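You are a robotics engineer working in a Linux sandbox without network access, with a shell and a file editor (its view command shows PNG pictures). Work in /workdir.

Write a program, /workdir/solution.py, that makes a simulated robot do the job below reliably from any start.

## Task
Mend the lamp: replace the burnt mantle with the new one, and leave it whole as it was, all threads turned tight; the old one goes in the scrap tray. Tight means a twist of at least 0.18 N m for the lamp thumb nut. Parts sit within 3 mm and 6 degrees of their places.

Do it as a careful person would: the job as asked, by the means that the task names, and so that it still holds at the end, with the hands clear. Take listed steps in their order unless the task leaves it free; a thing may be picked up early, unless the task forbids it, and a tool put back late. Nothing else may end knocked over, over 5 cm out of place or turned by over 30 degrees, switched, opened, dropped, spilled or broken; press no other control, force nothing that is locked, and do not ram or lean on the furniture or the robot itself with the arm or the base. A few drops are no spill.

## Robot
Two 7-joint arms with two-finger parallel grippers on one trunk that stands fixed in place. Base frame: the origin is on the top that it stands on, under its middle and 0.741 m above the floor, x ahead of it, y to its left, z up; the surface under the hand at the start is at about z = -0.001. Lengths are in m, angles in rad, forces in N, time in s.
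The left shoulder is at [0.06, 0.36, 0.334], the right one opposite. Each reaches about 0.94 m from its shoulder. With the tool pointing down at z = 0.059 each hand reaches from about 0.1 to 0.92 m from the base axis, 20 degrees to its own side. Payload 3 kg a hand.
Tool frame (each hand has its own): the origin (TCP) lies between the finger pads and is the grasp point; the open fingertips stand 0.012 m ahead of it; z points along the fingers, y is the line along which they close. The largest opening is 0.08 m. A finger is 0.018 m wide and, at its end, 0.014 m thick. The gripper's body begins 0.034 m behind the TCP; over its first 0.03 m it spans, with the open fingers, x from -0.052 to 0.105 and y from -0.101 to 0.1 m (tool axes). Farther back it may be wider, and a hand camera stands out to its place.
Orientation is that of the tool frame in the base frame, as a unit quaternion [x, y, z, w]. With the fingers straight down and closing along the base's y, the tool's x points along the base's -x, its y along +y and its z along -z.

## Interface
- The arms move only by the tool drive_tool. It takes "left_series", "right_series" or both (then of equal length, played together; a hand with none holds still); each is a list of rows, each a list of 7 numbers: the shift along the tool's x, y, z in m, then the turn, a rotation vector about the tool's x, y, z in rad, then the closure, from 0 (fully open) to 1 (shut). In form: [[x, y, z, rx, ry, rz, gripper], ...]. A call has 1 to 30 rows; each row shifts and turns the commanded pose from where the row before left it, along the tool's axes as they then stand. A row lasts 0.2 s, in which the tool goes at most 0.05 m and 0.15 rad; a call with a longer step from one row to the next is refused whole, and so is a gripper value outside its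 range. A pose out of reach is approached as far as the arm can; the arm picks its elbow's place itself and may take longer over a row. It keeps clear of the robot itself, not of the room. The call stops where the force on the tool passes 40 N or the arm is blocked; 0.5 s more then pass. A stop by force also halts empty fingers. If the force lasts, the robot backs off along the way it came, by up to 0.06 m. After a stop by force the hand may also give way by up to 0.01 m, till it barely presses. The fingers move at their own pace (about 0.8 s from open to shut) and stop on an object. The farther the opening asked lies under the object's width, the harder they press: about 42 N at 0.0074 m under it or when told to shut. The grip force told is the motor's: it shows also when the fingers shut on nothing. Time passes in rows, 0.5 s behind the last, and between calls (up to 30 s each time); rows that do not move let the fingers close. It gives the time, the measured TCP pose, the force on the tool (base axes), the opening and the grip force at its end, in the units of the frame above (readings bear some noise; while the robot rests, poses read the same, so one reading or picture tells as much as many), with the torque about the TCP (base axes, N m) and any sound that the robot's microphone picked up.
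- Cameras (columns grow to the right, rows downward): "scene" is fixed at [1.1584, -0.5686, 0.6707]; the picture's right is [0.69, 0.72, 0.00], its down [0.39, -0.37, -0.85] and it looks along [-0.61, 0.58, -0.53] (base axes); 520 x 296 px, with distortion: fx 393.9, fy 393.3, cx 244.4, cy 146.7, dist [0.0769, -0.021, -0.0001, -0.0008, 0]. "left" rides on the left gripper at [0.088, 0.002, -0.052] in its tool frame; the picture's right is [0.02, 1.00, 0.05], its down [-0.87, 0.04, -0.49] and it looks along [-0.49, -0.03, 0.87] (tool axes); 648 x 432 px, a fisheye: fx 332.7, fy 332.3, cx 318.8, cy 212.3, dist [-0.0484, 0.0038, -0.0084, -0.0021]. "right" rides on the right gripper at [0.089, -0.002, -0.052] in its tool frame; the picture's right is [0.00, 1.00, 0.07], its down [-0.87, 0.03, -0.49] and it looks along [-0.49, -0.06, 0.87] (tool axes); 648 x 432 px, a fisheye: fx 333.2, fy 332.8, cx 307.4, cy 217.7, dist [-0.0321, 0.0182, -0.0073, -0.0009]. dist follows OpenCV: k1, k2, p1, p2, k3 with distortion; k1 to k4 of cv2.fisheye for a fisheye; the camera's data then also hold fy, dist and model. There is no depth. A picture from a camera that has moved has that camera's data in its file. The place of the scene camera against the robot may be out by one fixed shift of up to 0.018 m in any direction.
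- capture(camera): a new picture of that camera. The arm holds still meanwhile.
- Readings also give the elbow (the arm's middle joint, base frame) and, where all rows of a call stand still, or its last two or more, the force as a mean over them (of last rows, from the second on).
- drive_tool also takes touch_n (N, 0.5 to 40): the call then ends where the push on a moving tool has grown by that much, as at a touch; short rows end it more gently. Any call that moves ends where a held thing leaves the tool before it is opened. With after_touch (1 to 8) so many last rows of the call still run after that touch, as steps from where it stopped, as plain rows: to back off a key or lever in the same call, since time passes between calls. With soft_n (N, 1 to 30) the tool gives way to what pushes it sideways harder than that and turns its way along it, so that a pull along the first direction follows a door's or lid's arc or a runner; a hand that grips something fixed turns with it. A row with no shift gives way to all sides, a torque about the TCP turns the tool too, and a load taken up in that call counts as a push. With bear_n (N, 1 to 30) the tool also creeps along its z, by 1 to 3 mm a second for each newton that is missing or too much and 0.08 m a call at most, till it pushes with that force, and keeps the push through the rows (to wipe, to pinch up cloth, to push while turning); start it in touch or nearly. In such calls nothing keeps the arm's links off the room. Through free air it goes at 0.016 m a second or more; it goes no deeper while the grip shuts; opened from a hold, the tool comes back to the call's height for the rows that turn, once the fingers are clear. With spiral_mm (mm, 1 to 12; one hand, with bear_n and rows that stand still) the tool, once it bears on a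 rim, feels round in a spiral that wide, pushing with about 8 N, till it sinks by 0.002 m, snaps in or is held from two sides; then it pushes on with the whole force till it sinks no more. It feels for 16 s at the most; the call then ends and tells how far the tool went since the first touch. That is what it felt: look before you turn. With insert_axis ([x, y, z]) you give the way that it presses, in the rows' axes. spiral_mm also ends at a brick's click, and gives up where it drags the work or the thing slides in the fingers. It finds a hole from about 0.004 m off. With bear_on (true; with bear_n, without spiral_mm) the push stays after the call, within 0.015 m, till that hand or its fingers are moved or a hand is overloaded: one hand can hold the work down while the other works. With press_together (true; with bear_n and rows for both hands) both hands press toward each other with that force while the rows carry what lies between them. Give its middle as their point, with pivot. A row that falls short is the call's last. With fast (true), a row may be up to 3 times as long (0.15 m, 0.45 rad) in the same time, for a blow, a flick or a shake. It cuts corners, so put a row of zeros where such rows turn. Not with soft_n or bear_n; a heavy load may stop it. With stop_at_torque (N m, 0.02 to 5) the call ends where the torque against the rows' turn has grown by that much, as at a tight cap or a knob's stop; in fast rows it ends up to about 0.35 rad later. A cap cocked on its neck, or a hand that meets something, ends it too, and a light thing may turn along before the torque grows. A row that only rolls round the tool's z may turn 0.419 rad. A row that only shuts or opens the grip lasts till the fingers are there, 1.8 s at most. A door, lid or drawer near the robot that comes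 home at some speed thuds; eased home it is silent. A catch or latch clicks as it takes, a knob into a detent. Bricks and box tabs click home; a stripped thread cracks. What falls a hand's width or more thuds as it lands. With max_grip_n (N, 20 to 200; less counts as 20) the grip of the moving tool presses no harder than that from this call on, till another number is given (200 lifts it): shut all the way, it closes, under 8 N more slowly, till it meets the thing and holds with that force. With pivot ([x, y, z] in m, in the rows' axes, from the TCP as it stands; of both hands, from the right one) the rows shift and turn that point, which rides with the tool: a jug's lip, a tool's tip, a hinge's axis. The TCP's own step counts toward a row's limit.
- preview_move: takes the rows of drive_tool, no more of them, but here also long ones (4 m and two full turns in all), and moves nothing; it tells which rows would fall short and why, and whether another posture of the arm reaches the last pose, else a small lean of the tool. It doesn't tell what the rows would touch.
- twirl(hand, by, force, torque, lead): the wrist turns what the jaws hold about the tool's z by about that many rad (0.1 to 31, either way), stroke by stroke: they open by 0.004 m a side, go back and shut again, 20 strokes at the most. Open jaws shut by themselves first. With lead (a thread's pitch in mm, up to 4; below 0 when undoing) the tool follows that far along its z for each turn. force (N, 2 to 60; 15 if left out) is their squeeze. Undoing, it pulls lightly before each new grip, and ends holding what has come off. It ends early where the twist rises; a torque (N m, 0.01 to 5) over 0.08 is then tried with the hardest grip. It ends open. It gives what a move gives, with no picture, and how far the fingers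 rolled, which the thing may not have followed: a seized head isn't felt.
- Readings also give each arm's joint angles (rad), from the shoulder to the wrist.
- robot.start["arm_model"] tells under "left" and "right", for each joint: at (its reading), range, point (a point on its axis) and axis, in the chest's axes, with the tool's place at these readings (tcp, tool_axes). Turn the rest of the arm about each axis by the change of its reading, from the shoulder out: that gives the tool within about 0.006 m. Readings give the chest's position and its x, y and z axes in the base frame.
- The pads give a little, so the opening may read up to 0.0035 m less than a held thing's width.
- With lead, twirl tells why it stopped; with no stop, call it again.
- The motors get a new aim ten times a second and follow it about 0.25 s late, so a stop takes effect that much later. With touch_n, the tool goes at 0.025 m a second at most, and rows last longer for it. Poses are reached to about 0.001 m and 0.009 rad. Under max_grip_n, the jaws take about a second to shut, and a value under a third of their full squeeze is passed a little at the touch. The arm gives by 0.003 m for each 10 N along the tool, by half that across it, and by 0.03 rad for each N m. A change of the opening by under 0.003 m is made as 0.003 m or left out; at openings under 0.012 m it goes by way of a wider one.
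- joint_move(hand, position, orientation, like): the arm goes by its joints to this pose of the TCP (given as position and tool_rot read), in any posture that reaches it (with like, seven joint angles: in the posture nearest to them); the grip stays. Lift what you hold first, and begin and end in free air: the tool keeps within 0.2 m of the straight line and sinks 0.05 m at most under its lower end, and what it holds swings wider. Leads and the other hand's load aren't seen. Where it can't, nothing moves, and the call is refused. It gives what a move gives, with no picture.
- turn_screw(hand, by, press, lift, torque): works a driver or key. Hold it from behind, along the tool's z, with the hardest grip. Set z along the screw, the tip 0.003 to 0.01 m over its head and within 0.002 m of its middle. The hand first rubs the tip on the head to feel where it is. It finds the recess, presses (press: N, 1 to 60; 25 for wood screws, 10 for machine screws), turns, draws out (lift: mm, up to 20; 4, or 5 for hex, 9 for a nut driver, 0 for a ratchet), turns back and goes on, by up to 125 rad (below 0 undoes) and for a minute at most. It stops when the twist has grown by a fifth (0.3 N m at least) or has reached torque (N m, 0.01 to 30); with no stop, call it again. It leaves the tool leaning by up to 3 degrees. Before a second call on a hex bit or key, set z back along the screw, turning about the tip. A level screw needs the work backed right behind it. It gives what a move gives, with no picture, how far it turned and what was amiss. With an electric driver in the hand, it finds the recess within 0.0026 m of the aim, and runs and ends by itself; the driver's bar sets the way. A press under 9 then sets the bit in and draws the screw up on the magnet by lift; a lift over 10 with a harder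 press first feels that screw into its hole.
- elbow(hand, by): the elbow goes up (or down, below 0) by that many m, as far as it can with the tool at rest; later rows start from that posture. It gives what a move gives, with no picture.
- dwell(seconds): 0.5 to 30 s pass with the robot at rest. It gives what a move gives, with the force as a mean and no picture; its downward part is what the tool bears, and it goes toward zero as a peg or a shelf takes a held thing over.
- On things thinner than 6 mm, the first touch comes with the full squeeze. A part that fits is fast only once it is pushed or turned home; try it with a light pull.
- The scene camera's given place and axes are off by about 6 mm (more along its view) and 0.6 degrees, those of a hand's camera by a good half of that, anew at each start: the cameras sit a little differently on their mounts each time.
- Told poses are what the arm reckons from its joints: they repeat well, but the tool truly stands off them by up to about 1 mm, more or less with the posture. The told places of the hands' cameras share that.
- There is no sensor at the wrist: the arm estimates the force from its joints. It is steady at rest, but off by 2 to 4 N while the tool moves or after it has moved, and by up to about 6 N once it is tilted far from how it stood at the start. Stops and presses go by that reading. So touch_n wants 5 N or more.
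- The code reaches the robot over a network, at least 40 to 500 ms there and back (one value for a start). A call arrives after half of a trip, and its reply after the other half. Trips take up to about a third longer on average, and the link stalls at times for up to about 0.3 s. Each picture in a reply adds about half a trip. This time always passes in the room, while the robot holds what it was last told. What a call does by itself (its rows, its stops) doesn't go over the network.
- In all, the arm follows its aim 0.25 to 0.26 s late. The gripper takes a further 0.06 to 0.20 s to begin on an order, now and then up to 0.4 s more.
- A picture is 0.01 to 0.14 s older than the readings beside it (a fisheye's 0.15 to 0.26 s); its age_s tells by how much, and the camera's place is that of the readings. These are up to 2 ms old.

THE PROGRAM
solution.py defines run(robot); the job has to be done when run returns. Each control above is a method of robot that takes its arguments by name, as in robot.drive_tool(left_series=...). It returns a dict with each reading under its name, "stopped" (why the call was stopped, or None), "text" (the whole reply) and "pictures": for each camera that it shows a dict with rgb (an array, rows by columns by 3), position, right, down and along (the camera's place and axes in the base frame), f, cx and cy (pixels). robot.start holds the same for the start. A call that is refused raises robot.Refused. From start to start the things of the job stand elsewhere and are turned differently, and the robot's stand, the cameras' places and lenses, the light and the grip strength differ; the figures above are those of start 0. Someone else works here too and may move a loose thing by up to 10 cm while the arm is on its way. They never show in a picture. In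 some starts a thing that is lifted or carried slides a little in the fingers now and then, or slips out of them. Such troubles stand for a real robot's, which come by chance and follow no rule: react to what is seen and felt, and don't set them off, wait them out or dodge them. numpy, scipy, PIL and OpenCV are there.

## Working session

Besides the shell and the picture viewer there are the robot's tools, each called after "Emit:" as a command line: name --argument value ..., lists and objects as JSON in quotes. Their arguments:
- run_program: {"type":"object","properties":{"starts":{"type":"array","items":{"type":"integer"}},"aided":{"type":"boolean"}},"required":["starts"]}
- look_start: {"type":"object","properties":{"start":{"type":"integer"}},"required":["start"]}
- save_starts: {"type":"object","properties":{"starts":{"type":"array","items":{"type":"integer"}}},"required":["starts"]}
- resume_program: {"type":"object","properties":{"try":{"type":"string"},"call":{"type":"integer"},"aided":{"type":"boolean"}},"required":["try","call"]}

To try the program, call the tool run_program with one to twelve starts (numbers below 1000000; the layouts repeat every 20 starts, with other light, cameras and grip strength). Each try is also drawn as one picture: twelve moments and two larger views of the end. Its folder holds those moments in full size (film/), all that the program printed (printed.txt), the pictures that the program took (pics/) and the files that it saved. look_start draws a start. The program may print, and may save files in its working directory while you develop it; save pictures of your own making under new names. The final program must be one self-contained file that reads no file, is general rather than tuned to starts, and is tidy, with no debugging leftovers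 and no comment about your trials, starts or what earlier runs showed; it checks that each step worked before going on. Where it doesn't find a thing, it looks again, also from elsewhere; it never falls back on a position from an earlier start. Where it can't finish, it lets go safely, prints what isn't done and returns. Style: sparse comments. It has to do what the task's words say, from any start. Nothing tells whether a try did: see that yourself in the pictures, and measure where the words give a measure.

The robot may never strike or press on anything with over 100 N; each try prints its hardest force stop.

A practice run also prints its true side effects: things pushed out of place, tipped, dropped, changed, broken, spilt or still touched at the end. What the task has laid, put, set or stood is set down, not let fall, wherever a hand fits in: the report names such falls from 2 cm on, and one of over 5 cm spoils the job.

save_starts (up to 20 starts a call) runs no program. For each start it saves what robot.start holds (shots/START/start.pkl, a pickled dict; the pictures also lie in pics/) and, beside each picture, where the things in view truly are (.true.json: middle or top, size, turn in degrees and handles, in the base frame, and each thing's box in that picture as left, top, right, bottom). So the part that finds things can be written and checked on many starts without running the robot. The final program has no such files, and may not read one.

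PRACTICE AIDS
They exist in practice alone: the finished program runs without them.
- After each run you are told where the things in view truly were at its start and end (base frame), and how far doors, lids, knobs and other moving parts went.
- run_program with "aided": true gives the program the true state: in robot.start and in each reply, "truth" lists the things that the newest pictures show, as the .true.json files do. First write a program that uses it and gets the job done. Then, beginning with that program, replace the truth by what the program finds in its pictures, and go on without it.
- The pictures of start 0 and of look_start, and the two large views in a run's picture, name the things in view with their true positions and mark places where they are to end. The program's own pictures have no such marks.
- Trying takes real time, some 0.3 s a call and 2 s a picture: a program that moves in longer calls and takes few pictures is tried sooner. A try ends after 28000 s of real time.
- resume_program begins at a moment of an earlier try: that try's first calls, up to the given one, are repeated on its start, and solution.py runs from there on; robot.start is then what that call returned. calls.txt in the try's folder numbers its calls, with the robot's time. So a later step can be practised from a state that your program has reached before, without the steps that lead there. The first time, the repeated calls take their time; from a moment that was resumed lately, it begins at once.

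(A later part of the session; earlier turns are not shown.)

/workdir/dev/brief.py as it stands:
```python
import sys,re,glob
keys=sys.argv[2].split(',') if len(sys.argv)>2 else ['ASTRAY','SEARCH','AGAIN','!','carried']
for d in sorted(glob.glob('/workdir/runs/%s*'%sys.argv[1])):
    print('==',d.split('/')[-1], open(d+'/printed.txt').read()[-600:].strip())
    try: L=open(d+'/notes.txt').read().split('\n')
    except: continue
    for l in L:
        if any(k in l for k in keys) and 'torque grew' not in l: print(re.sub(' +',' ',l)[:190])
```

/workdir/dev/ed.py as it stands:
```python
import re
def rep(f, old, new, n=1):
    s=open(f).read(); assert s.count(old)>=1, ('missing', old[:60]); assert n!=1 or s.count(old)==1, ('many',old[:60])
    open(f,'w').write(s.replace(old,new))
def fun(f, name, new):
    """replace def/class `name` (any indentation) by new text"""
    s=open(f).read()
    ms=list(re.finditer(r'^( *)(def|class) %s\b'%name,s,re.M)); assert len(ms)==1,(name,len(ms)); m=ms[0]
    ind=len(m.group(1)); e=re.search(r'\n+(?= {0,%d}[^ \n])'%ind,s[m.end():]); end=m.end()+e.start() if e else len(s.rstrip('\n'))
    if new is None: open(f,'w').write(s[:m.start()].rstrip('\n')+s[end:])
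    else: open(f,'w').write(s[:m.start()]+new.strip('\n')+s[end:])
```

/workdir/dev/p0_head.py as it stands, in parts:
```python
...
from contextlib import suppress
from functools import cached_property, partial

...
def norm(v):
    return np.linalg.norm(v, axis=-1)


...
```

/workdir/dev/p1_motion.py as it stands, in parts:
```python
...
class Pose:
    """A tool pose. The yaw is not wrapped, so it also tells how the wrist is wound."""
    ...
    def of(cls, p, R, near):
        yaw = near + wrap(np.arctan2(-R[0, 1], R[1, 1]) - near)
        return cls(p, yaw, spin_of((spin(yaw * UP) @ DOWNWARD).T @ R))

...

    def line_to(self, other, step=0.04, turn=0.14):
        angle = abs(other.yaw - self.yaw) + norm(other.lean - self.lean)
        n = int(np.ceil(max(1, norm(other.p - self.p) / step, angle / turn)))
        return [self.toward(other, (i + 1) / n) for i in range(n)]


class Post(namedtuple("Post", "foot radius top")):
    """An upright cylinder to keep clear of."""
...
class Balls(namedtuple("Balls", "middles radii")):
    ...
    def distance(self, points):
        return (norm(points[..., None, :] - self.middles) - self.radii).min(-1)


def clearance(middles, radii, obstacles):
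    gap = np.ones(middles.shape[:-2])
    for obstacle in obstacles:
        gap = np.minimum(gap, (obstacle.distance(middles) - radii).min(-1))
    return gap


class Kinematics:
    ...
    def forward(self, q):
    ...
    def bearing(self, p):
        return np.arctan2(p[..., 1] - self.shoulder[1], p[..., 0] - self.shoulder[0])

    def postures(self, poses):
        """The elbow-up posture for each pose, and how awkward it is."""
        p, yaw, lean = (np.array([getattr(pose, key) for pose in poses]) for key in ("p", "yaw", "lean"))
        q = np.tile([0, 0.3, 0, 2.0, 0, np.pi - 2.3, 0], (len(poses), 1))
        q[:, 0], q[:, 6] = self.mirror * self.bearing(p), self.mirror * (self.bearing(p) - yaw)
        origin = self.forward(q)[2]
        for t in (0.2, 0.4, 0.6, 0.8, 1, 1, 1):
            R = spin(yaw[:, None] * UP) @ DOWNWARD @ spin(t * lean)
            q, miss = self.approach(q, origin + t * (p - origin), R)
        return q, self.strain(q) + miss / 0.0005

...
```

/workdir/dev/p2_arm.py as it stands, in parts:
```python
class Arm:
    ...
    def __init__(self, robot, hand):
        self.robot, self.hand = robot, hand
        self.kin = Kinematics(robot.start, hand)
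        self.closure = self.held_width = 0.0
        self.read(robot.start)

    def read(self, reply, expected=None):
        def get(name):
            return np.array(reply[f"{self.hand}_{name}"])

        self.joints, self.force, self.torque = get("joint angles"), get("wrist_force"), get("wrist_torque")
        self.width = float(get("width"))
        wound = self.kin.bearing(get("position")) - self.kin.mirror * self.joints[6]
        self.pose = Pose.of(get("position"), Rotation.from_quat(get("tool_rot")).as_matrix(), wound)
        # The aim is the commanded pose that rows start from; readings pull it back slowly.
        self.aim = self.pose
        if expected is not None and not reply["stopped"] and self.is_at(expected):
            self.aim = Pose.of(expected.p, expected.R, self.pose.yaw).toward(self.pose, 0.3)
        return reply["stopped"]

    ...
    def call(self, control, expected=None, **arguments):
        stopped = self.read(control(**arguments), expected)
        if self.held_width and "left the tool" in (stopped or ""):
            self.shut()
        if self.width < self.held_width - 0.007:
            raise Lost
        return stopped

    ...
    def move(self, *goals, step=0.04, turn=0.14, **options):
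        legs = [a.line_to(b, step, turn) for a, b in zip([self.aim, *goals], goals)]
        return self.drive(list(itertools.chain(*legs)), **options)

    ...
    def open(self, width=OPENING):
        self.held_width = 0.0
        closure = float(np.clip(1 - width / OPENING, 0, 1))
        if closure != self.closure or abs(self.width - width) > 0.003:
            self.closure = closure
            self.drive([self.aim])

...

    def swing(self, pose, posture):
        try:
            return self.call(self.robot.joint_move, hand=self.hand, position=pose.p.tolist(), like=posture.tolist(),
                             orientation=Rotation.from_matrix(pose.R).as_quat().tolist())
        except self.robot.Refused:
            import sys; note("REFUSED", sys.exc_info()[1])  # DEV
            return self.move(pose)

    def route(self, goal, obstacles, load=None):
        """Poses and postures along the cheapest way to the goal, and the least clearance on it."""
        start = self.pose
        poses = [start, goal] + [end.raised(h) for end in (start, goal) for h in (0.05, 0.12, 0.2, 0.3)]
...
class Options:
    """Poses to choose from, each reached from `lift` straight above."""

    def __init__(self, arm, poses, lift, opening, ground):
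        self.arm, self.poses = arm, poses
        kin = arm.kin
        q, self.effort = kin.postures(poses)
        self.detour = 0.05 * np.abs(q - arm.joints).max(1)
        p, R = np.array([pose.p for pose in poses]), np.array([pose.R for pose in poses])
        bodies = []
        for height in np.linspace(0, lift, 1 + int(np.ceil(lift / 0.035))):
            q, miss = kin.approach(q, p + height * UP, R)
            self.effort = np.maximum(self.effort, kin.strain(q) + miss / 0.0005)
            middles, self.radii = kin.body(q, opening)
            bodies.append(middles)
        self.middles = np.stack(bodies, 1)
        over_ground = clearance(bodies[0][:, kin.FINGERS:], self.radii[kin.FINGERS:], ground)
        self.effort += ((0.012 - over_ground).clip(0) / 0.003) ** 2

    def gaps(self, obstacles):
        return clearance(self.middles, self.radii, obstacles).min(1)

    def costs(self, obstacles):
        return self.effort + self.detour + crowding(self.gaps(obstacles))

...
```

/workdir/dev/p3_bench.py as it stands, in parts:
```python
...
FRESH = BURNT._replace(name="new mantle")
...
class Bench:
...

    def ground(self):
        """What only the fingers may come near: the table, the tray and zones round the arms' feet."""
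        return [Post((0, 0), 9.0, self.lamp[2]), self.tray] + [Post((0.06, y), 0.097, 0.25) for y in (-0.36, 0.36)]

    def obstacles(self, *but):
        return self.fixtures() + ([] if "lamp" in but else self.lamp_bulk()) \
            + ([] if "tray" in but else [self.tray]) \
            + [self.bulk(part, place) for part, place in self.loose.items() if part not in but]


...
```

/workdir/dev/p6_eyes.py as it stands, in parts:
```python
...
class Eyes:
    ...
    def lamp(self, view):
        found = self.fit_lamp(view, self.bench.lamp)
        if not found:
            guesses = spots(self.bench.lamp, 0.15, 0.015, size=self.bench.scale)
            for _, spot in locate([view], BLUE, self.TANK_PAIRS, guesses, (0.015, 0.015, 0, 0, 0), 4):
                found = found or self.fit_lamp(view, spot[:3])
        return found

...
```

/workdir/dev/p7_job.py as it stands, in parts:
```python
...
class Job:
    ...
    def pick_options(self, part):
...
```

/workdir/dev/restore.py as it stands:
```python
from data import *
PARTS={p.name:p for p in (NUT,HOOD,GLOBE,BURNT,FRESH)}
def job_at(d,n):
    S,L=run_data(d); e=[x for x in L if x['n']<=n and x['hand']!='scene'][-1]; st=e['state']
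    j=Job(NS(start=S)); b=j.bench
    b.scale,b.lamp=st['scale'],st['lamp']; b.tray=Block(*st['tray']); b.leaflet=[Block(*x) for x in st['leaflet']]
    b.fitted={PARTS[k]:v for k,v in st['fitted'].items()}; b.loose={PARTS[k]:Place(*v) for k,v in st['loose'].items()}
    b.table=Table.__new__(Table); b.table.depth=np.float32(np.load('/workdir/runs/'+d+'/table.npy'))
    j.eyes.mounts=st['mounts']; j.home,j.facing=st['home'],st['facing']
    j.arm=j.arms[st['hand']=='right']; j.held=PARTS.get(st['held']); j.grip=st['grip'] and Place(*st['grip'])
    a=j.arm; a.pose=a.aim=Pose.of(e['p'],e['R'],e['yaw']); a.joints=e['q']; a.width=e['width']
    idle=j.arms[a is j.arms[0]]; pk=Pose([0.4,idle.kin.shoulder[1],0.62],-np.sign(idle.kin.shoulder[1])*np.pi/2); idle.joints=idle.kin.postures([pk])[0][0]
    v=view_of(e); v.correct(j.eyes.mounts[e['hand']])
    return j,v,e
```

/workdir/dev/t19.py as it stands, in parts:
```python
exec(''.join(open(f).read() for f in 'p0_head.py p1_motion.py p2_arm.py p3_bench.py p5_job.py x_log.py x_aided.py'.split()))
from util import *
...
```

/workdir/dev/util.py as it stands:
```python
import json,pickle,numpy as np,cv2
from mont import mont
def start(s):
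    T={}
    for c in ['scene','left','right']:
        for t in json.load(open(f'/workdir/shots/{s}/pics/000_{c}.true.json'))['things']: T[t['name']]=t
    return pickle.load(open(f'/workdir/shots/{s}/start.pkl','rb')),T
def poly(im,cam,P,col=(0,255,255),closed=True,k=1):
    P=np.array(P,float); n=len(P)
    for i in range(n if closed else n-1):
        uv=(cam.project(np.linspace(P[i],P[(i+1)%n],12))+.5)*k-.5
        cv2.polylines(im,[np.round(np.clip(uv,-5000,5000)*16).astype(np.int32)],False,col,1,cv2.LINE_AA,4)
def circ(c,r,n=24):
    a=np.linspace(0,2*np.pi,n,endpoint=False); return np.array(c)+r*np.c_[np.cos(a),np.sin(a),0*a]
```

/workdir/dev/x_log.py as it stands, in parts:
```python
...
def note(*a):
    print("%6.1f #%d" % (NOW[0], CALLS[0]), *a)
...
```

```bash
cd /workdir/dev; cat p7*.py
```

```text
# ---------------------------------------------------------------- the job

class Job:
    HOVER = 0.05
    STATIONS = [(0.52, 0.26), (0.4, 0.36), (0.62, 0.34), (0.36, 0.24)]
    SPIRAL = [0 * UP] + [0.0008 * ring * heading(2 * np.pi * i / (6 * ring))
                         for ring in (1, 2, 3) for i in range(6 * ring)]

    def __init__(self, robot):
        self.arms = [Arm(robot, "left"), Arm(robot, "right")]
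        self.bench = Bench()
        self.eyes = Eyes(robot, self.bench)
        self.held = self.grip = self.view = None
        self.home = self.facing = None

    # -- choosing poses

    def obstacles(self, *but):
        return self.bench.obstacles(*but) + [arm.body() for arm in self.arms if arm is not self.arm]

    def options(self, part, poses, lift=HOVER):
        return Options(self.arm, poses, lift, self.bench.opening(part), self.bench.ground())

    def standing_options(self, part, foot, lift=HOVER):
        grip = self.bench.grip_of(part)
        return self.options(part, [upright_pose(grip, foot, yaw) for yaw in self.arm.yaws(foot)], lift)

    def lamp_options(self, part, shift=0.0):
        foot = self.bench.seat(part) + shift
        return self.standing_options(part, foot, self.bench.rod_top() + 0.03 - foot[2])

    def pick_options(self, part):
        bench, place = self.bench, self.bench.loose[part]
        point = place.foot + bench.scale * (part.height - part.depth) * place.axis
        yaws, poses = self.arm.yaws(point), []
        if abs(place.axis[2]) < 0.9:
            along = np.arctan2(place.axis[1], place.axis[0])
            yaws = along + np.pi * np.unique(np.round((yaws - along) / np.pi))
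        for yaw, lean in grid(yaws, SLANT * np.array([-0.5, -0.25, 0, 0.25, 0.5, 0.75, 1, 1.2, 1.35])):
            pose = Pose(point, yaw, lean)
            pose = pose.shifted(-REACH_IN * pose.R[:, 2])
            tips = pose.p[2] - FINGERTIP @ np.abs(pose.R[2])
            poses.append(pose.raised(max(0, bench.lamp[2] + 0.002 - tips)))
        options = self.options(part, poses)
        options.effort += [15 * awkwardness(part, place.seen_from(pose)) for pose in poses]
        return options

    def tray_options(self):
        middle = self.bench.on_table(self.bench.tray.middle) + 0.035 * UP
        nearer = -heading(self.arm.kin.bearing(middle))
        ways = grid((0, 0.02), self.arm.yaws(middle, 0.25), (0, 0.3, 0.55, 0.8, 1.1), (-0.6, -0.3, 0, 0.3, 0.6))
        options = self.options(BURNT, [Pose(middle + d * nearer, yaw, [aside, SLANT - tip, 0])
                                       for d, yaw, tip, aside in ways])
        options.effort += 50 * ways[:, 0] + 4 * norm(ways[:, 2:])
        return options

    def winding_room(self):
        """The widest range of yaws through which the hand can turn on the nut."""
        options = self.lamp_options(NUT)
        gaps = options.gaps(self.obstacles("lamp"))
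        easy = options.effort < options.effort.min() + 0.5
        runs, _ = ndimage.label(easy & (gaps >= min(0.02, gaps[easy].max() - 0.005)))
        widest = runs == 1 + np.argmax(np.bincount(runs)[1:])
        yaws = np.array([pose.yaw for pose in options.poses])[widest]
        return yaws.min(), yaws.max()

    def free_spot(self, part, kept):
        """A place on the table for a part, out of the way of the moves in `kept`."""
        bench = self.bench
        feet = bench.lamp + np.array([r * heading(a) for r in np.arange(0.13, 0.45, 0.025)
                                      for a in np.arange(0, 2 * np.pi, 0.025 / r)])
        radius = bench.scale * part.radius
        column = feet[:, None] + np.array([[0.005], [bench.scale * part.height]]) * UP
        obstacles = self.obstacles()
        reach = norm((feet - self.arm.kin.shoulder)[:, :2])
        costs = crowding(clearance(column, radius + 0.02, obstacles)) + crowding(clearance(column, radius, kept)) \
            + ((radius + 0.1 - bench.table.inside(feet)).clip(0) / 0.04) ** 4 \
            + 4 * norm(feet - bench.lamp) + ((np.abs(reach - 0.53) - 0.12).clip(0) / 0.08) ** 2
        tried = []
        for _ in range(6):
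            i = np.argmin(costs)
            choice = self.standing_options(part, feet[i]).best(obstacles)
            tried.append((costs[i] + choice.cost, feet[i], choice.sweep))
            costs[norm(feet - feet[i]) < 0.05] = np.inf
        return min(tried, key=lambda spot: spot[0])[1:]

    def ways_to_keep(self):
        bench = self.bench
        kept = [self.lamp_options(BURNT).best(self.obstacles("lamp")).sweep]
        kept += [self.pick_options(part).best(self.obstacles(part)).sweep for part in {FRESH, GLOBE} & {*bench.loose}]
        if BURNT in bench.fitted:
            kept.append(self.tray_options().best(self.obstacles("tray")).sweep)
        if GLOBE in bench.fitted:
            foot, way = self.free_spot(GLOBE, kept)
            kept += [way, bench.bulk(GLOBE, Place(foot))]
        return kept

    def plan(self):
        """Choose the hand, and how to shift the lamp if it stands in that hand's way."""
        bench = self.bench
        shifts = np.array([0 * UP] + [r * heading(a * np.pi / 6) for r in (0.06, 0.11, 0.16) for a in range(12)])
        others = bench.obstacles("lamp")
        room = np.minimum(clearance((bench.lamp + shifts + 0.02 * UP)[:, None], 0.11, others),
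                          bench.table.inside(bench.lamp + shifts) - 0.08)
        plans = []
        for arm in self.arms:
            self.arm = arm
            fetching, scrapping = self.pick_options(FRESH), self.tray_options()
            costs = np.array([
                fetching.costs(bench.obstacles("lamp", FRESH) + bench.lamp_bulk(bench.lamp + s)).min()
                + scrapping.costs(bench.obstacles("lamp", "tray") + bench.lamp_bulk(bench.lamp + s)).min()
                + (10 + 10 * norm(s) + 1e3 * (r < 0) if s.any() else 0) for s, r in zip(shifts, room)])
            for i in np.argsort(costs)[:3]:
                at_lamp = sum(self.lamp_options(part, shifts[i]).costs(others).min() for part in (NUT, BURNT))
                plans.append((costs[i] + 2 * at_lamp, arm, shifts[i]))
                note("plan", arm.hand, shifts[i], "%.1f %.1f" % (costs[i], at_lamp))  # DEV
        _, self.arm, shift = min(plans, key=lambda plan: plan[0])
        return shift

    # -- moving about and looking

    def travel(self, goal):
        arm, bench = self.arm, self.bench
        for _ in range(5):
            arm.lift_elbow()
            if arm.is_at(goal, 0.008):
                return
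            load = bench.bulk(self.held, self.grip) if self.held else None
            way, gap = arm.route(goal, self.obstacles() + bench.ground(), load)
            note("travel", goal.p, "yaw %.2f" % goal.yaw, goal.lean, "gap %.3f" % gap, len(way))  # DEV
            if gap < -0.003:
                raise Failed("there is no clear way for the arm")
            for pose, posture in way:
                if arm.swing(pose, posture) or np.abs(arm.joints - posture).max() > 0.3:
                    note("   ASTRAY", arm.pose.p, arm.joints, posture)  # DEV
                    break
        raise Failed("the arm does not get through")

    def look(self):
        self.view = self.eyes.capture(self.arm)
        if self.held:
            self.grip = self.eyes.held(self.view, self.held, self.grip)
        return self.view

    def search(self, name, around, seen):
        """Look from here, then from above and from all sides, until `seen(view)`."""
        if seen(self.look()):
            return
        for back in (0.03, 0.16):
            poses = [Pose(at_height(around, 0.33) - back * heading(yaw), yaw) for yaw in self.arm.yaws(around, 0.9)]
            costs = self.options(GLOBE, poses, 0).costs(self.obstacles())
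            for i in np.argsort(costs)[:(costs < 10).sum()]:
                note("SEARCH", name)  # DEV
                with suppress(Failed):
                    self.travel(poses[i])
                if seen(self.look()):
                    return
        raise Failed(f"the {name} is nowhere to be seen")

    def find(self, part):
        self.search(part.name, self.bench.loose[part].foot,
                    lambda view: part is BURNT and self.eyes.scrapped(view) or self.eyes.part([view], part))

    def over_lamp(self, pose_at):
        """Hover over the lamp until it is seen to be under the hand; gives the hand's yaw."""
        for _ in range(4):
            goal, before = pose_at(), self.bench.lamp
            self.travel(goal)
            self.search("lamp", before, self.eyes.lamp)
            moved = self.bench.lamp - before
            if norm(moved) > 0.02:
                self.home = self.home + moved
            if norm(moved) < 0.008 and self.arm.is_at(goal, 0.008):
                return goal.yaw
        raise Failed("the lamp does not stay put")

    def survey(self):
        scene, views = self.eyes.capture(), [self.eyes.capture(arm) for arm in self.arms]
        for i, (x, y) in enumerate(self.STATIONS):
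            for arm in self.arms:
                side = np.sign(arm.kin.shoulder[1])
                arm.go(Pose(at_height(arm.aim.p, 0.47), arm.aim.yaw),
                       Pose([x, y * side, 0.47], -side * np.pi / 2), step=0.04)
            views += [self.eyes.capture(arm) for arm in self.arms]
            if i:
                missing = self.eyes.survey(scene, views)
                if not missing:
                    return
        raise Failed(f"the {missing} is nowhere to be seen")

    def study_lamp(self):
        """Look at the lamp closely from all sides; tells whether it stood still."""
        bench, views = self.bench, []
        yaws = sorted(np.linspace(*self.winding_room(), 5), reverse=self.arm.aim.yaw > np.mean(self.winding_room()))
        poses = [self.at_seat(NUT, yaw).raised(h) for yaw, h in zip(yaws, (0.12, 0.025, 0.1, 0.025, 0.06))]
        poses.append(self.standing_options(GLOBE, bench.seat(NUT), 0).choose(self.obstacles("lamp")))
        for pose in poses:
            self.travel(pose)
            views.append(self.look())
            if not self.eyes.sight_lamp(views[-1]):
                return False
            self.eyes.calibrate()
        self.home, self.facing = bench.lamp, self.eyes.lamp_turn(views)
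        return True

    def prepare(self):
        for _ in range(3):
            self.survey()
            shift = self.plan()
            idle = self.arms[self.arm is self.arms[0]]
            parked = Pose([0.4, idle.kin.shoulder[1], 0.62], idle.aim.yaw)
            idle.swing(parked, idle.kin.postures([parked])[0][0])
            if self.study_lamp():
                break
        else:
            raise Failed("the lamp does not stay put")
        if shift.any():
            self.stand_lamp(shift)

    # -- picking and placing

    def at_seat(self, part, yaw):
        return upright_pose(self.bench.grip_of(part), self.bench.seat(part), yaw)

    def above_rod(self, pose):
        return pose.raised(max(0.025, self.bench.rod_top() + 0.03 - pose.p[2]))

    def hold(self, part, grip):
        arm, bench = self.arm, self.bench
        arm.shut()
        note("   hold", part.name, arm.width, arm.force)  # DEV
        self.held, self.grip, arm.held_width = part, grip, arm.width
        bench.loose.pop(part, None)
        bench.fitted.pop(part, None)
        if abs(arm.width - bench.scale * part.width) > 0.005:
            raise Lost

    def take_off(self, part):
        arm, bench = self.arm, self.bench
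        arm.open(bench.opening(part))
        if part is NUT:
            self.undo_nut()
        else:
            yaw = self.over_lamp(lambda: self.above_rod(self.lamp_options(part).choose(self.obstacles("lamp"))))
            goal = self.at_seat(part, yaw)
            arm.go(self.above_rod(goal), goal)
            arm.settle(goal)
        self.hold(part, bench.grip_of(part))
        arm.go(arm.aim.raised(bench.rod_top() + 0.03 - self.grip.carried_by(arm.aim).foot[2]), step=0.008)
        self.eyes.lamp(self.look())

    def pick_up(self, part):
        arm, bench = self.arm, self.bench
        arm.open(bench.opening(part))
        for _ in range(6):
            expected = bench.loose[part]
            goal = self.pick_options(part).choose(self.obstacles(part))
            self.travel(goal.raised(self.HOVER))
            self.find(part)
            place = bench.loose[part]
            if norm(place.foot - expected.foot) < 0.01 and place.axis @ expected.axis > 0.99 \
                    and arm.is_at(goal.raised(self.HOVER), 0.008):
                break
        else:
            raise Failed(f"the {part.name} does not stay put")
        goal = goal.shifted(place.foot - expected.foot)
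        arm.go(goal.raised(0.04), goal)
        arm.settle(goal)
        grip = place.seen_from(goal)
        self.hold(part, Place(grip.foot * [1, 0, 1], unit(grip.axis * [1, 0, 1])))
        arm.go(goal.raised(self.HOVER))
        self.look()

    def touch_down(self, goal, enough):
        """Lower until something is met; a touch more than `enough` above the goal is tried with a push."""
        arm = self.arm
        for _ in range(8):
            arm.move(goal.raised(-0.005), step=0.002, touch_n=5)
            short, rest = arm.pose.p[2] - goal.p[2], arm.force[2]
            note("   touch %.1f mm" % (1e3 * short), 1e3 * (arm.pose.p - goal.p)[:2], arm.force, arm.width)  # DEV
            if short < enough:
                return
            arm.move(goal.raised(short - 0.003))
            note("   nudge %.1f mm" % (1e3 * (arm.pose.p - goal.p)[2]), arm.force)  # DEV
            if arm.force[2] > rest + 4:
                arm.move(goal.raised(short))
                return

    def lowered(self, pose):
        """The pose brought down until the held part is on the table."""
        place = self.grip.carried_by(pose)
        return pose.raised(self.bench.floor(place.foot) + self.eyes.solid(self.held, place).depth() - place.foot[2])

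    def set_down(self, pose):
        goal = self.lowered(pose)
        self.arm.go(goal.raised(0.014))
        self.touch_down(goal, 0.0035)

    def set_aside(self):
        """Stand the held part on the table, as nearly upright as the grip allows."""
        part, poses, tilts = self.held, [], []
        foot, _ = self.free_spot(part, self.ways_to_keep())
        upright = between(self.grip.axis, -UP)
        for yaw, tilt in grid(self.arm.yaws(foot), np.arange(0, norm(upright) + 0.01, 0.1)):
            pose = Pose(foot, yaw, upright - tilt * unit(upright))
            poses.append(self.lowered(pose.shifted(foot - self.grip.carried_by(pose).foot)))
            tilts.append(tilt)
        options = self.options(part, poses)
        options.effort += 25 * np.array(tilts)
        goal = options.choose(self.obstacles())
        self.travel(goal.raised(self.HOVER))
        self.look()
        self.set_down(Pose(goal.p, goal.yaw, goal.lean + between(self.grip.axis, -UP) - upright))

    def scrap(self):
        for _ in range(4):
            before = self.bench.tray.middle
            goal = self.tray_options().choose(self.obstacles("tray"))
            self.travel(goal.raised(self.HOVER))
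            self.search("scrap tray", before, lambda view: self.eyes.tray([view]))
            if norm(self.bench.tray.middle - before) < 0.012 and self.arm.is_at(goal.raised(self.HOVER), 0.008):
                return self.set_down(goal)
        raise Failed("the scrap tray does not stay put")

    def feel_onto_rod(self, choose_yaw, height):
        """Lower the held part over the rod, at spot after spot; yields how far above `height` it stops."""
        arm, bench = self.arm, self.bench

        def over(z, yaw):
            return upright_pose(self.grip, at_height(bench.lamp, z), yaw)

        yaw = self.over_lamp(lambda: over(bench.rod_top() + 0.02, choose_yaw()))
        stuck, tries = bench.rod_top(), 0
        for _ in range(50):
            offset = spin(yaw * UP) @ self.SPIRAL[tries % len(self.SPIRAL)]
            arm.go(over(stuck + 0.003, yaw).shifted(offset), step=0.01)
            arm.settle(over(stuck + 0.003, yaw).shifted(offset))
            before = over(height, yaw)
            self.touch_down(before.shifted(offset), 0.001)
            self.eyes.lamp(self.look())
            stuck = self.grip.carried_by(arm.pose).foot[2]
            note("   short %.1f" % (1e3 * (stuck - height)), tries)  # DEV
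            yield stuck - height
            tries = 0 if norm(over(height, yaw).p - before.p) > 0.002 else tries + 1
            arm.go(arm.aim.raised(0.003))
        raise Failed(f"the {self.held.name} does not go on")

    def put_on(self):
        def choose_yaw():
            return self.lamp_options(self.held).choose(self.obstacles("lamp")).yaw

        for short in self.feel_onto_rod(choose_yaw, self.bench.seat(self.held)[2]):
            if short < 0.003:
                return

    def let_go(self):
        arm, bench = self.arm, self.bench
        arm.open(bench.opening(self.held or NUT))
        self.held = self.grip = None
        at_lamp = norm((arm.aim.p - bench.lamp)[:2]) < 0.04
        arm.go(self.above_rod(arm.aim) if at_lamp else arm.aim.raised(self.HOVER), step=0.02)
        return at_lamp

    def transfer(self, part, deliver, done):
        """Fetch and deliver a part until it is seen to be where it belongs."""
        bench = self.bench
        for _ in range(8):
            with suppress(Lost):
                if part in bench.fitted:
                    self.take_off(part)
                else:
                    self.pick_up(part)
                if awkwardness(part, self.grip) < 0.3:
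                    deliver()
                else:
                    self.set_aside()
            below = bench.on_table(bench.middle(part, self.grip.carried_by(self.arm.pose)))
            if not (self.let_go() and self.eyes.on_lamp(self.look(), part)):
                bench.loose[part] = Place(below)
                self.find(part)
            if done(part):
                return
            note("AGAIN", part.name)  # DEV
        raise Failed(f"the {part.name} does not get to its place")

    # -- the nut

    def over_nut(self, share):
        """Hover over the nut with the wrist wound through a share of its room."""
        arm = self.arm

        def hover():
            return self.above_rod(self.at_seat(NUT, np.interp(share, (0, 1), self.winding_room())))

        if arm.is_at(Pose(hover().p, arm.aim.yaw), 0.015):
            arm.roll(arm.aim.yaw - hover().yaw, 0.41)
        return self.over_lamp(hover)

    def reach_nut(self, share):
        """Bring the open fingers round the nut; gives the angle that the wrist has room for."""
        self.arm.open(self.bench.opening(NUT))
        goal = self.at_seat(NUT, self.over_nut(share))
        self.arm.go(goal.raised(0.015), goal)
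        self.arm.settle(goal)
        return np.ptp(self.winding_room())

    def spin_nut(self, angle):
        self.arm.shut()
        self.arm.roll(angle, 0.41, LEAD * angle)
        note("   stroke %.2f" % angle, self.arm.width, self.arm.force, self.arm.torque)  # DEV
        self.bench.fitted[NUT] = self.bench.fitted[NUT] - LEAD * angle * UP

    def twist_nut(self, angle, limit):
        """A short, firm turn that also bears the lamp down; gives the twist felt at its end."""
        arm = self.arm
        arm.shut(200)
        arm.drive([arm.aim] * 3, bear_n=12)
        stopped = arm.roll(angle, 0.1, bear_n=12, stop_at_torque=limit)
        loaded = arm.torque[2]
        note("   twisted", 1e3 * (arm.pose.p - self.at_seat(NUT, 0).p), arm.width, arm.force, arm.torque)  # DEV
        # The torque reading has an offset that stays the same while the arm rests.
        arm.open(self.bench.opening(NUT))
        twist = limit if "torque" in (stopped or "") else (loaded - arm.torque[2]) * np.sign(angle)
        note("   twist %.2f: %.2f" % (angle, twist))  # DEV
        self.let_go()
        return twist

    def comes_away(self):
        arm = self.arm
        start, rest = arm.aim, arm.force[2]
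        for rise in (0.003, 0.006, 0.008):
            arm.move(start.raised(rise))
            note("   pull %.1f" % (1e3 * (arm.pose.p[2] - start.p[2])), rest, arm.force)  # DEV
            if arm.force[2] < rest / 2 - 4.5:
                arm.move(start)
                return False
        return True

    def undo_nut(self):
        bench = self.bench
        stiff = bench.slack() < 0.004
        for _ in range(40):
            room = self.reach_nut(0)
            if stiff:
                stiff = self.twist_nut(-0.7, 1.0) > 0.13
                continue
            self.spin_nut(-room)
            if bench.slack() > 0.006 and self.comes_away():
                return
            self.let_go()
        raise Failed("the nut does not come off")

    def start_nut(self):
        arm, bench = self.arm, self.bench
        on_tip = 0.003
        for short in self.feel_onto_rod(lambda: self.winding_room()[1], bench.rod_top() - on_tip):
            on_tip = np.clip(short, on_tip, 0.0045)
            if short < on_tip - 0.0013:
                break
        foot, yaw = self.grip.carried_by(arm.aim).foot, arm.aim.yaw
        arm.drive([upright_pose(self.grip, foot - LEAD * angle * UP, yaw - angle)
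                   for angle in np.arange(0, min(4.1, yaw - self.winding_room()[0]), 0.138)])

    def tighten_nut(self):
        """Run the nut down lightly to just over the hood, then turn it until it twice feels tight."""
        bench, free, felt = self.bench, np.inf, 0
        for _ in range(60):
            room = self.reach_nut(1)
            seen = (bench.slack() - 0.0003) / LEAD
            free = seen if bench.slack() > 0.003 else min(free, seen)
            if free > 1:
                self.spin_nut(min(free, room))
                self.let_go()
                free -= room
            else:
                twist = self.twist_nut(0.9, 0.45)
                felt = 0 if twist < 0.08 else felt + (twist > 0.2)
            if felt == 2:
                return
        raise Failed("the nut does not get tight")

    # -- the whole lamp

    def carry_lamp(self, shift, turn):
        arm = self.arm
        room = self.reach_nut(0.5)
        arm.shut(200)
        arm.held_width, start = arm.width, arm.aim
        goal = Pose(start.p + shift, start.yaw + np.clip(turn, -room / 2, room / 2))
        with suppress(Lost):
            arm.move(start.raised(0.01), goal.raised(0.01), step=0.008, turn=0.07)
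            note("carried", shift, turn, arm.force, arm.width)  # DEV
            arm.move(Pose(at_height(arm.aim.p, start.p[2]), arm.aim.yaw), step=0.002)
        self.bench.lamp = self.bench.on_table(arm.pose.p)
        self.let_go()

    def stand_lamp(self, shift=0.0):
        """See that the lamp stands at a shift from its own place, facing as it did."""
        for _ in range(5):
            views = []
            for share in (0.9, 0.1, 0.5):
                self.over_nut(share)
                views.append(self.view)
            off, turn = self.home + shift - self.bench.lamp, wrap(self.facing - self.eyes.lamp_turn(views))
            note("lamp off", off, turn)  # DEV
            if norm(off) < 0.015 and abs(turn) < 0.3:
                return
            self.carry_lamp(off, turn)
        raise Failed("the lamp does not get to its place")

    def finish(self):
        self.stand_lamp()
        if not self.bench.is_seated(NUT):
            raise Failed("the nut is tight before it is down on the hood")

    def steps(self):
        bench, move = self.bench, self.transfer
        return [("finding the things", self.prepare)] \
            + [(f"taking off the {part.name}", partial(move, part, self.set_aside, bench.is_aside))
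               for part in (NUT, HOOD, GLOBE)] \
            + [("scrapping the burnt mantle", partial(move, BURNT, self.scrap, bench.is_scrapped))] \
            + [(f"fitting the {part.name}", partial(move, part, self.put_on, bench.is_seated))
               for part in (FRESH, GLOBE, HOOD)] \
            + [("fitting the thumb nut", partial(move, NUT, self.start_nut, bench.is_on_rod)),
               ("tightening the thumb nut", self.tighten_nut), ("checking the lamp", self.finish)]

    def withdraw(self):
        """Put down whatever is held and lift the hand clear."""
        arm = self.arm
        if self.held:
            with suppress(Failed, Lost):
                arm.go(arm.aim.raised(0.12), step=0.008)
                self.set_aside()
            with suppress(Lost):
                self.touch_down(self.lowered(arm.aim), 0.0035)
        arm.open(arm.width + 0.02)
        arm.move(arm.aim.raised(np.clip(0.4 - arm.aim.p[2], 0, 0.15)), step=0.02)


def run(robot):
    job = Job(robot)
    steps = job.steps()
    try:
        while steps:
            note("STEP", steps[0][0])  # DEV
            steps[0][1]()
            steps.pop(0)
    except (Failed, robot.Refused) as why:
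        print(f"Stopped: {why}. Not done: {', '.join(name for name, _ in steps)}.")
    finally:
        job.withdraw()
```

```bash
cd /workdir/dev; ls ../runs | tail -16; python3 brief.py '024_start237' 'REFUSED,ASTRAY,!,plan,STEP,choice' | tail -40; grep -n -A12 'STEP scrapping' ../runs/024_start237/notes.txt | cut -c1-220; tail -22 ../runs/024_start237/notes.txt | cut -c1-420
```

```text
021_start219
022_start219
023_start219
024_start207
024_start212
024_start213
024_start214
024_start215
024_start216
024_start218
024_start219
024_start230
024_start231
024_start237
024_start239
025_start219
 13.8 #11 plan right [-0.03 -0.052 0. ] 22.3 0.1
 47.3 #13 ! preview_move every row is in reach
 47.3 #13 choice 0 [0.0543 0.055 0.0566]
 47.3 #14 ! preview_move every row is in reach
 120.8 #56 STEP taking off the thumb nut
 243.9 #136 ! preview_move every row is in reach
 243.9 #136 choice 0 [0.4583 0.5665 0.5702]
 243.9 #137 ! preview_move every row is in reach
 262.0 #146 STEP taking off the hood
 263.8 #148 ! preview_move every row is in reach
 263.8 #148 choice 0 [0.0211 0.0211 0.0211]
 263.8 #149 ! preview_move every row is in reach
 277.4 #160 ! preview_move every row is in reach
 277.4 #160 choice 0 [2.0075 2.0097 2.0104]
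 277.4 #161 ! preview_move every row is in reach
 294.9 #169 STEP taking off the globe
 296.9 #171 ! preview_move every row is in reach
 296.9 #171 choice 0 [0.0684 0.0684 0.0691]
 296.9 #172 ! preview_move every row is in reach
 313.5 #183 ! preview_move every row is in reach
 313.5 #183 choice 0 [0.1421 0.159 0.1612]
 313.5 #184 ! preview_move every row is in reach
 329.1 #192 STEP scrapping the burnt mantle
 331.7 #194 ! preview_move every row is in reach
 331.7 #194 choice 0 [0.0437 0.0444 0.0452]
 331.7 #195 ! preview_move every row is in reach
 347.1 #206 choice 0 [11.875 19.4932 23.2894]
 354.3 #208 REFUSED it found no way there; nothing moved
 357.4 #210 ASTRAY [ 0.6934 -0.1429 0.4178] [0.08 0.942 0.178 0.471 0.508 2.145 1.206] [ 0.4245 1.2971 0.1683 0.9013 0.4484 0.2437 -3.0354]
 357.4 #210 REFUSED it found no way there; nothing moved
 360.2 #212 ASTRAY [ 0.6829 -0.1374 0.3927] [0.044 0.92 0.473 0.565 0.091 2.117 1.03 ] [ 0.4245 1.2971 0.1683 0.9013 0.4484 0.2437 -3.0354]
 361.2 #213 REFUSED it found no way there; nothing moved
 362.8 #214 ASTRAY [ 0.6824 -0.1364 0.3914] [0.059 0.944 0.468 0.52 0.086 2.14 1.025] [ 0.4245 1.2971 0.1683 0.9013 0.4484 0.2437 -3.0354]
 363.8 #215 REFUSED it found no way there; nothing moved
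 365.1 #216 ASTRAY [ 0.6825 -0.1362 0.3914] [0.063 0.948 0.466 0.511 0.084 2.145 1.018] [ 0.4245 1.2971 0.1683 0.9013 0.4484 0.2437 -3.0354]
 366.1 #217 REFUSED it found no way there; nothing moved
 367.4 #218 ASTRAY [ 0.6821 -0.1358 0.3902] [0.056 0.934 0.468 0.543 0.086 2.131 1.016] [ 0.4245 1.2971 0.1683 0.9013 0.4484 0.2437 -3.0354]
 368.2 #220 ! preview_move every row is in reach
 368.2 #220 choice 0 [0.2432 0.2436 0.2449]
 368.2 #221 ! preview_move every row is in reach
113: 329.1 #192 STEP scrapping the burnt mantle
114- 331.7 #194       ! preview_move every row is in reach
115- 331.7 #194    choice 0 [0.0437 0.0444 0.0452]
116- 331.7 #195       ! preview_move every row is in reach
117- 331.7 #195 travel [ 0.6809 -0.1647  0.2305] yaw -1.29 [0.     0.7854 0.    ] gap 0.018 2
118- 335.6 #198    lamp 0.63 [0.8675 0.3417 0.413 ] [-0.5137  0.0731  0.1233  0.2653 -1.1501]
119- 343.1 #203    hold burnt mantle 0.0251 [1.6 0.1 1.3]
120- 347.1 #205    held burnt mantle 0.62 [ 1.6731 -0.0136 -0.3034] [-0.0004 -0.492 ]
121- 347.1 #205    lamp 0.50 [0.7789 0.    ] [ 0.024  -0.1736  0.      0.      0.    ]
122- 347.1 #206    choice 0 [11.875  19.4932 23.2894]
123- 347.1 #207 travel [0.8374 0.0644 0.0807] yaw 3.05 [0.6    0.4854 0.    ] gap 0.025 2
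124- 354.3 #208 REFUSED it found no way there; nothing moved
125- 357.4 #210    ASTRAY [ 0.6934 -0.1429  0.4178] [0.08  0.942 0.178 0.471 0.508 2.145 1.206] [ 0.4245  1.2971  0.1683  0.9013  0.4484  0.2437 -3.0354]
 360.2 #212    ASTRAY [ 0.6829 -0.1374  0.3927] [0.044 0.92  0.473 0.565 0.091 2.117 1.03 ] [ 0.4245  1.2971  0.1683  0.9013  0.4484  0.2437 -3.0354]
 361.2 #213    elbow [0.044 0.92  0.473 0.565 0.091 2.119 1.03 ]
 361.2 #213 travel [0.8374 0.0644 0.0807] yaw 3.05 [0.6    0.4854 0.    ] gap 0.025 1
 361.2 #213 REFUSED it found no way there; nothing moved
 362.8 #214    ASTRAY [ 0.6824 -0.1364  0.3914] [0.059 0.944 0.468 0.52  0.086 2.14  1.025] [ 0.4245  1.2971  0.1683  0.9013  0.4484  0.2437 -3.0354]
 363.8 #215    elbow [0.059 0.941 0.468 0.524 0.087 2.138 1.025]
 363.8 #215 travel [0.8374 0.0644 0.0807] yaw 3.05 [0.6    0.4854 0.    ] gap 0.025 1
 363.8 #215 REFUSED it found no way there; nothing moved
 365.1 #216    ASTRAY [ 0.6825 -0.1362  0.3914] [0.063 0.948 0.466 0.511 0.084 2.145 1.018] [ 0.4245  1.2971  0.1683  0.9013  0.4484  0.2437 -3.0354]
 366.1 #217    elbow [0.063 0.949 0.466 0.511 0.082 2.145 1.018]
 366.1 #217 travel [0.8374 0.0644 0.0807] yaw 3.05 [0.6    0.4854 0.    ] gap 0.025 1
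 366.1 #217 REFUSED it found no way there; nothing moved
 367.4 #218    ASTRAY [ 0.6821 -0.1358  0.3902] [0.056 0.934 0.468 0.543 0.086 2.131 1.016] [ 0.4245  1.2971  0.1683  0.9013  0.4484  0.2437 -3.0354]
 368.2 #220       ! preview_move every row is in reach
 368.2 #220    choice 0 [0.2432 0.2436 0.2449]
 368.2 #221       ! preview_move every row is in reach
 372.6 #222    elbow [0.051 0.92  0.468 0.564 0.089 2.124 1.016]
 372.6 #222 travel [ 0.5823 -0.2865  0.0788] yaw -1.61 [0.    0.794 0.   ] gap 0.048 2
 377.6 #225    held burnt mantle 0.63 [ 0.0242  0.2777 -0.1215] [0.0006 0.1624]
 382.3 #227    touch -0.5 mm [ 0.566  -0.1833] [ 1.3 -0.2  1.1] 0.0251
 383.5 #228    touch -0.6 mm [0. 0.] [1.  0.  0.9] 0.0251
 387.1 #230 end, cpu 95
```

```bash
cd /workdir/dev; grep -h -B1 -A1 REFUSED ../runs/024_start2{17,30,31}/notes.txt | cut -c1-330; grep -h plan ../runs/024_start219/notes.txt; cat data.py
```

```text
 300.7 #170 travel [ 0.386  -0.046   0.0782] yaw 3.06 [0.     0.7854 0.    ] gap 0.029 2
 308.9 #171 REFUSED it found no way there; nothing moved
 315.6 #173    held burnt mantle 0.62 [ 0.6863  0.171  -0.5758] [ 0.0001 -0.1528]
--
 352.0 #235 travel [ 0.2881 -0.0894  0.1187] yaw -3.09 [0.     0.7854 0.    ] gap 0.018 2
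 356.3 #236 REFUSED it found no way there; nothing moved
 359.9 #238    part globe 0.77 [ 0.281  -0.0139 -0.0025] [0. 0. 1.]
  13.9 #11 plan left [0.0953 0.055  0.    ] 21.9 57.2
  13.9 #11 plan left [0.11 0.   0.  ] 22.0 2.1
  13.9 #11 plan left [ 0.0953 -0.055   0.    ] 22.0 1.2
  13.9 #11 plan right [0.0953 0.055  0.    ] 21.5 0.1
  13.9 #11 plan right [0.11 0.   0.  ] 21.5 0.1
  13.9 #11 plan right [ 0.0953 -0.055   0.    ] 21.6 0.1
import os,glob,json,pickle,types,sys,time
exec(''.join(open('/workdir/dev/'+f).read() for f in sorted(os.listdir('/workdir/dev')) if f[0]=='p' and f[1].isdigit()))
from util import poly,circ; from mont import mont; from cam import load
np.set_printoptions(precision=2,suppress=True,linewidth=200)
def note(*a): pass
def run_data(d):
    d='/workdir/runs/'+d if not d.startswith('/') else d
    L=pickle.load(open(d+'/log.pkl','rb')); S=pickle.load(open(d+'/start.pkl','rb'))
    fs=sorted([f for f in glob.glob(d+'/pics/*.png') if not os.path.basename(f).startswith('000')],key=lambda f:int(os.path.basename(f).split('_')[0]))
    i=0
    for e in L:
        while not fs[i].endswith(e['hand']+'.png'): i+=1
        e['file']=fs[i]; i+=1
    return S,L
NS=types.SimpleNamespace
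def view_of(e):
    return View(load(e['file']),NS(hand=e['hand'],pose=Pose.of(e['p'],e['R'],e['yaw']),width=e['width']))
def start_views(S):
    return [View(S['pictures']['scene'])]+[View(S['pictures'][h],Arm(NS(start=S),h)) for h in ('left','right')]
def bgr(v): return np.uint8(v.rgb[:,:,::-1]).copy()grep: ../runs/024_start217/notes.txt: No such file or directory
```

```bash
cd /workdir/dev; cat > /tmp/e.py <<'EOF'
from ed import *
rep('p0_head.py','import cached_property, partial','import cached_property, partial, reduce')
rep('p1_motion.py','return (norm(points[..., None, :] - self.middles) - self.radii).min(-1)','return reduce(np.minimum, (norm(points - middle) - radius for middle, radius in zip(*self)))')
rep('p1_motion.py','''    def postures(self, poses):''','''    def wound(self, p, R, q):
        """The tool pose with the yaw that goes with the posture."""
        return Pose.of(p, R, self.bearing(p) - self.mirror * q[6])

    def postures(self, poses):''')
rep('p2_arm.py','''        wound = self.kin.bearing(get("position")) - self.kin.mirror * self.joints[6]
        self.pose = Pose.of(get("position"), Rotation.from_quat(get("tool_rot")).as_matrix(), wound)
''','''        self.pose = self.kin.wound(get("position"), Rotation.from_quat(get("tool_rot")).as_matrix(), self.joints)
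''')
rep('p2_arm.py','''        self.closure = self.held_width = 0.0
''','''        self.closure = self.held_width = 0.0
        self.missed = []
''')
fun('p2_arm.py','swing','''
    def swing(self, pose, posture):
        """Go by the joints; if that is refused, trace the same way with the tool."""
        try:
            return self.call(self.robot.joint_move, hand=self.hand, position=pose.p.tolist(), like=posture.tolist(),
                             orientation=Rotation.from_matrix(pose.R).as_quat().tolist())
        except self.robot.Refused:
            import sys; note("REFUSED", sys.exc_info()[1], self.joints, posture)  # DEV
            way = np.linspace(self.joints, posture, 3 + int(np.abs(posture - self.joints).sum() / 0.15))[1:-1]
            return self.move(*map(self.kin.wound, *self.kin.forward(way)[2:], way), pose)
''')
rep('p2_arm.py','''    """Poses to choose from, each reached from `lift` straight above."""
''','''    """Poses to choose from, each reached from `lift` straight above."""

    # The robot keeps its hands out of these zones round the feet of its arms.
    ZONES = [Post((0.06, y), 0.108, 0.25) for y in (-0.36, 0.36)]
''')
rep('p2_arm.py','''        self.effort += ((0.012 - over_ground).clip(0) / 0.003) ** 2
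''','''        self.effort += ((0.012 - over_ground).clip(0) / 0.003) ** 2 \\
            + ((0.003 - self.gaps(self.ZONES)).clip(0) / 0.0007) ** 2 \\
            + [100 * sum(map(pose.is_like, arm.missed)) for pose in poses]
''')
rep('p1_motion.py','''    def line_to(''','''    def is_like(self, other):
        """Whether the poses are about the same but for their height."""
        return norm((other.p - self.p)[:2]) < 0.012 and self.angle_to(other) < 0.1

    def angle_to(self, other):
        return abs(other.yaw - self.yaw) + norm(other.lean - self.lean)

    def line_to(''')
rep('p1_motion.py','''        angle = abs(other.yaw - self.yaw) + norm(other.lean - self.lean)
        n = int(np.ceil(max(1, norm(other.p - self.p) / step, angle / turn)))''','''        n = int(np.ceil(max(1, norm(other.p - self.p) / step, self.angle_to(other) / turn)))''')
fun('p3_bench.py','ground','''
    def ground(self):
        """What only the fingers may come near."""
        return [Post((0, 0), 9.0, self.lamp[2]), self.tray]
''')
EOF
./py /tmp/e.py
grep -n 'STEP fitting the new' -A14 ../runs/024_start219/notes.txt | cut -c1-200
cat > /tmp/t.py <<'EOF'
from restore import *
np.set_printoptions(precision=3,suppress=True,linewidth=200)
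for d in ('024_start219','024_start239'):
    n=[int(l.split('#')[1].split()[0]) for l in open('/workdir/runs/%s/notes.txt'%d) if 'STEP fitting the new' in l][0]
    j,v,e=job_at(d,n)
    print(j.bench.loose[FRESH], j.bench.scale)
    t=time.time(); o=j.pick_options(FRESH); ob=j.obstacles(FRESH); c=o.costs(ob); g=o.gaps(ob); z=o.gaps(o.ZONES); print(time.time()-t)
    for i in np.argsort(c)[:10]:
        p=o.poses[i]; print(p.p,'%.2f'%p.yaw,p.lean,'cost %.1f effort %.1f gap %.3f zone %.4f'%(c[i],o.effort[i],g[i],z[i]), j.arm.kin.postures([p])[0][0], [ (k,type(x).__name__) for k,x in enumerate(ob) if clearance(o.middles[i],o.radii,[x]).min()<g[i]+1e-6])
EOF
./py /tmp/t.py
```

```text
125: 341.9 #198 STEP fitting the new mantle
126- 341.9 #199       ! preview_move every row is in reach
127- 341.9 #199    choice 0 [ 9.4213  9.9526 10.4337]
128- 341.9 #200       ! preview_move every row is in reach
129- 341.9 #200 travel [0.0688 0.2336 0.0736] yaw -1.09 [0.     1.0603 0.    ] gap 0.009 2
130- 347.8 #201 REFUSED it found no way there; nothing moved
131- 350.2 #203    part new mantle 0.71 [ 0.0665  0.2393 -0.0072] [0. 0. 1.]
132- 356.8 #208    hold new mantle 0.0 [4.4 1.9 0.3]
133- 359.4 #211    part new mantle 0.62 [ 0.0663  0.2396 -0.0066] [0. 0. 1.]
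134- 359.4 #211 AGAIN new mantle
135- 359.4 #212    choice 0 [ 9.2445  9.757  10.0186]
136- 359.4 #213 travel [0.0675 0.2373 0.074 ] yaw -1.09 [0.     1.0603 0.    ] gap 0.005 1
137- 359.4 #213 REFUSED it found no way there; nothing moved
138- 362.7 #214 travel [0.0675 0.2373 0.074 ] yaw -1.09 [0.     1.0603 0.    ] gap 0.005 1
139- 362.7 #214 REFUSED it found no way there; nothing moved
Place(foot=array([ 0.068,  0.236, -0.007]), axis=array([0., 0., 1.])) 1.006791255916394
0.5859818458557129
[0.069 0.234 0.024] -1.09 [0.   1.06 0.  ] cost 57.3 effort 53.9 gap 0.015 zone -0.0018 [1.353 0.66  0.101 2.141 2.383 0.755 0.214] [(11, 'Block')]
[0.069 0.234 0.024] -0.94 [0.   1.06 0.  ] cost 182.7 effort 178.8 gap 0.013 zone -0.0062 [1.303 0.676 0.122 2.116 2.153 0.778 0.286] [(11, 'Block')]
[0.069 0.234 0.024] 5.36 [0.   1.06 0.  ] cost 260.7 effort 233.9 gap -0.003 zone -0.0037 [ 0.716  1.155  0.5    2.039 -1.137 -0.576 -3.356] [(16, 'Balls')]
[0.069 0.234 0.024] -0.94 [0.    0.942 0.   ] cost 287.6 effort 283.7 gap 0.013 zone -0.0087 [1.325 0.66  0.142 2.091 2.103 0.625 0.362] [(11, 'Block')]
[0.069 0.234 0.024] -1.09 [0.    0.942 0.   ] cost 308.4 effort 305.0 gap 0.015 zone -0.0092 [1.364 0.65  0.127 2.101 2.341 0.588 0.277] [(11, 'Block')]
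[0.069 0.234 0.024] -0.79 [0.   1.06 0.  ] cost 375.9 effort 371.5 gap 0.012 zone -0.0104 [1.281 0.694 0.116 2.084 1.935 0.823 0.361] [(11, 'Block')]
[0.069 0.234 0.024] -0.79 [0.    0.942 0.   ] cost 381.6 effort 377.3 gap 0.012 zone -0.0106 [1.31  0.672 0.13  2.073 1.881 0.684 0.441] [(11, 'Block')]
[0.069 0.234 0.024] 5.51 [0.   1.06 0.  ] cost 405.4 effort 398.8 gap 0.009 zone -0.0098 [ 0.167  1.627  0.971  2.066 -1.311  0.028 -3.648] [(11, 'Block')]
[0.069 0.234 0.024] 5.21 [0.   1.06 0.  ] cost 410.1 effort 292.3 gap -0.026 zone -0.0004 [ 0.807  1.101  0.466  2.16  -0.78  -0.576 -3.53 ] [(2, 'Post')]
[0.069 0.234 0.024] 5.51 [0.    0.942 0.   ] cost 433.8 effort 428.8 gap 0.011 zone -0.0110 [ 0.308  1.393  0.889  2.087 -1.187 -0.058 -3.648] [(11, 'Block')]
Place(foot=array([ 0.064,  0.246, -0.004]), axis=array([0., 0., 1.])) 1.0057976249863887
0.614835262298584
[0.065 0.244 0.026] -1.09 [0.   1.06 0.  ] cost 496.0 effort 492.5 gap 0.014 zone -0.0125 [1.359 0.669 0.106 2.111 2.373 0.737 0.23 ] [(11, 'Block')]
[0.065 0.243 0.026] -1.24 [0.   1.06 0.  ] cost 531.3 effort 279.9 gap -0.045 zone -0.0042 [ 0.503  1.394  0.92   2.258 -0.188 -0.576  1.953] [(2, 'Post')]
[0.065 0.243 0.027] -1.39 [0.    0.942 0.   ] cost 728.5 effort 336.5 gap -0.061 zone -0.0041 [ 0.715  1.184  0.809  2.273  0.012 -0.576  2.077] [(2, 'Post')]
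[0.065 0.244 0.026] 5.21 [0.   1.06 0.  ] cost 752.6 effort 640.4 gap -0.025 zone -0.0111 [ 0.83   1.099  0.462  2.128 -0.79  -0.576 -3.498] [(2, 'Post')]
[0.066 0.244 0.026] 5.36 [0.   1.06 0.  ] cost 758.6 effort 724.4 gap -0.005 zone -0.0142 [ 0.711  1.168  0.524  2.009 -1.156 -0.576 -3.339] [(11, 'Block')]
[0.066 0.244 0.026] -0.94 [0.   1.06 0.  ] cost 809.0 effort 805.4 gap 0.014 zone -0.0168 [1.311 0.684 0.126 2.087 2.142 0.763 0.306] [(11, 'Block')]
[0.065 0.243 0.026] -1.39 [0.   1.06 0.  ] cost 910.4 effort 368.9 gap -0.075 zone 0.0157 [ 0.641  1.303  0.831  2.278 -0.148 -0.576  2.077] [(2, 'Post')]
[0.066 0.244 0.027] -0.94 [0.    0.942 0.   ] cost 963.9 effort 960.3 gap 0.014 zone -0.0187 [1.331 0.67  0.148 2.062 2.085 0.611 0.386] [(9, 'Post')]
[0.065 0.244 0.027] -1.24 [0.    0.942 0.   ] cost 989.5 effort 757.3 gap -0.043 zone -0.0150 [ 0.568  1.274  0.92   2.262  0.01  -0.576  1.939] [(2, 'Post')]
[0.065 0.243 0.026] 5.06 [0.   1.06 0.  ] cost 1002.4 effort 586.9 gap -0.063 zone -0.0057 [ 0.931  1.056  0.429  2.211 -0.52  -0.576 -3.556] [(2, 'Post')]
```

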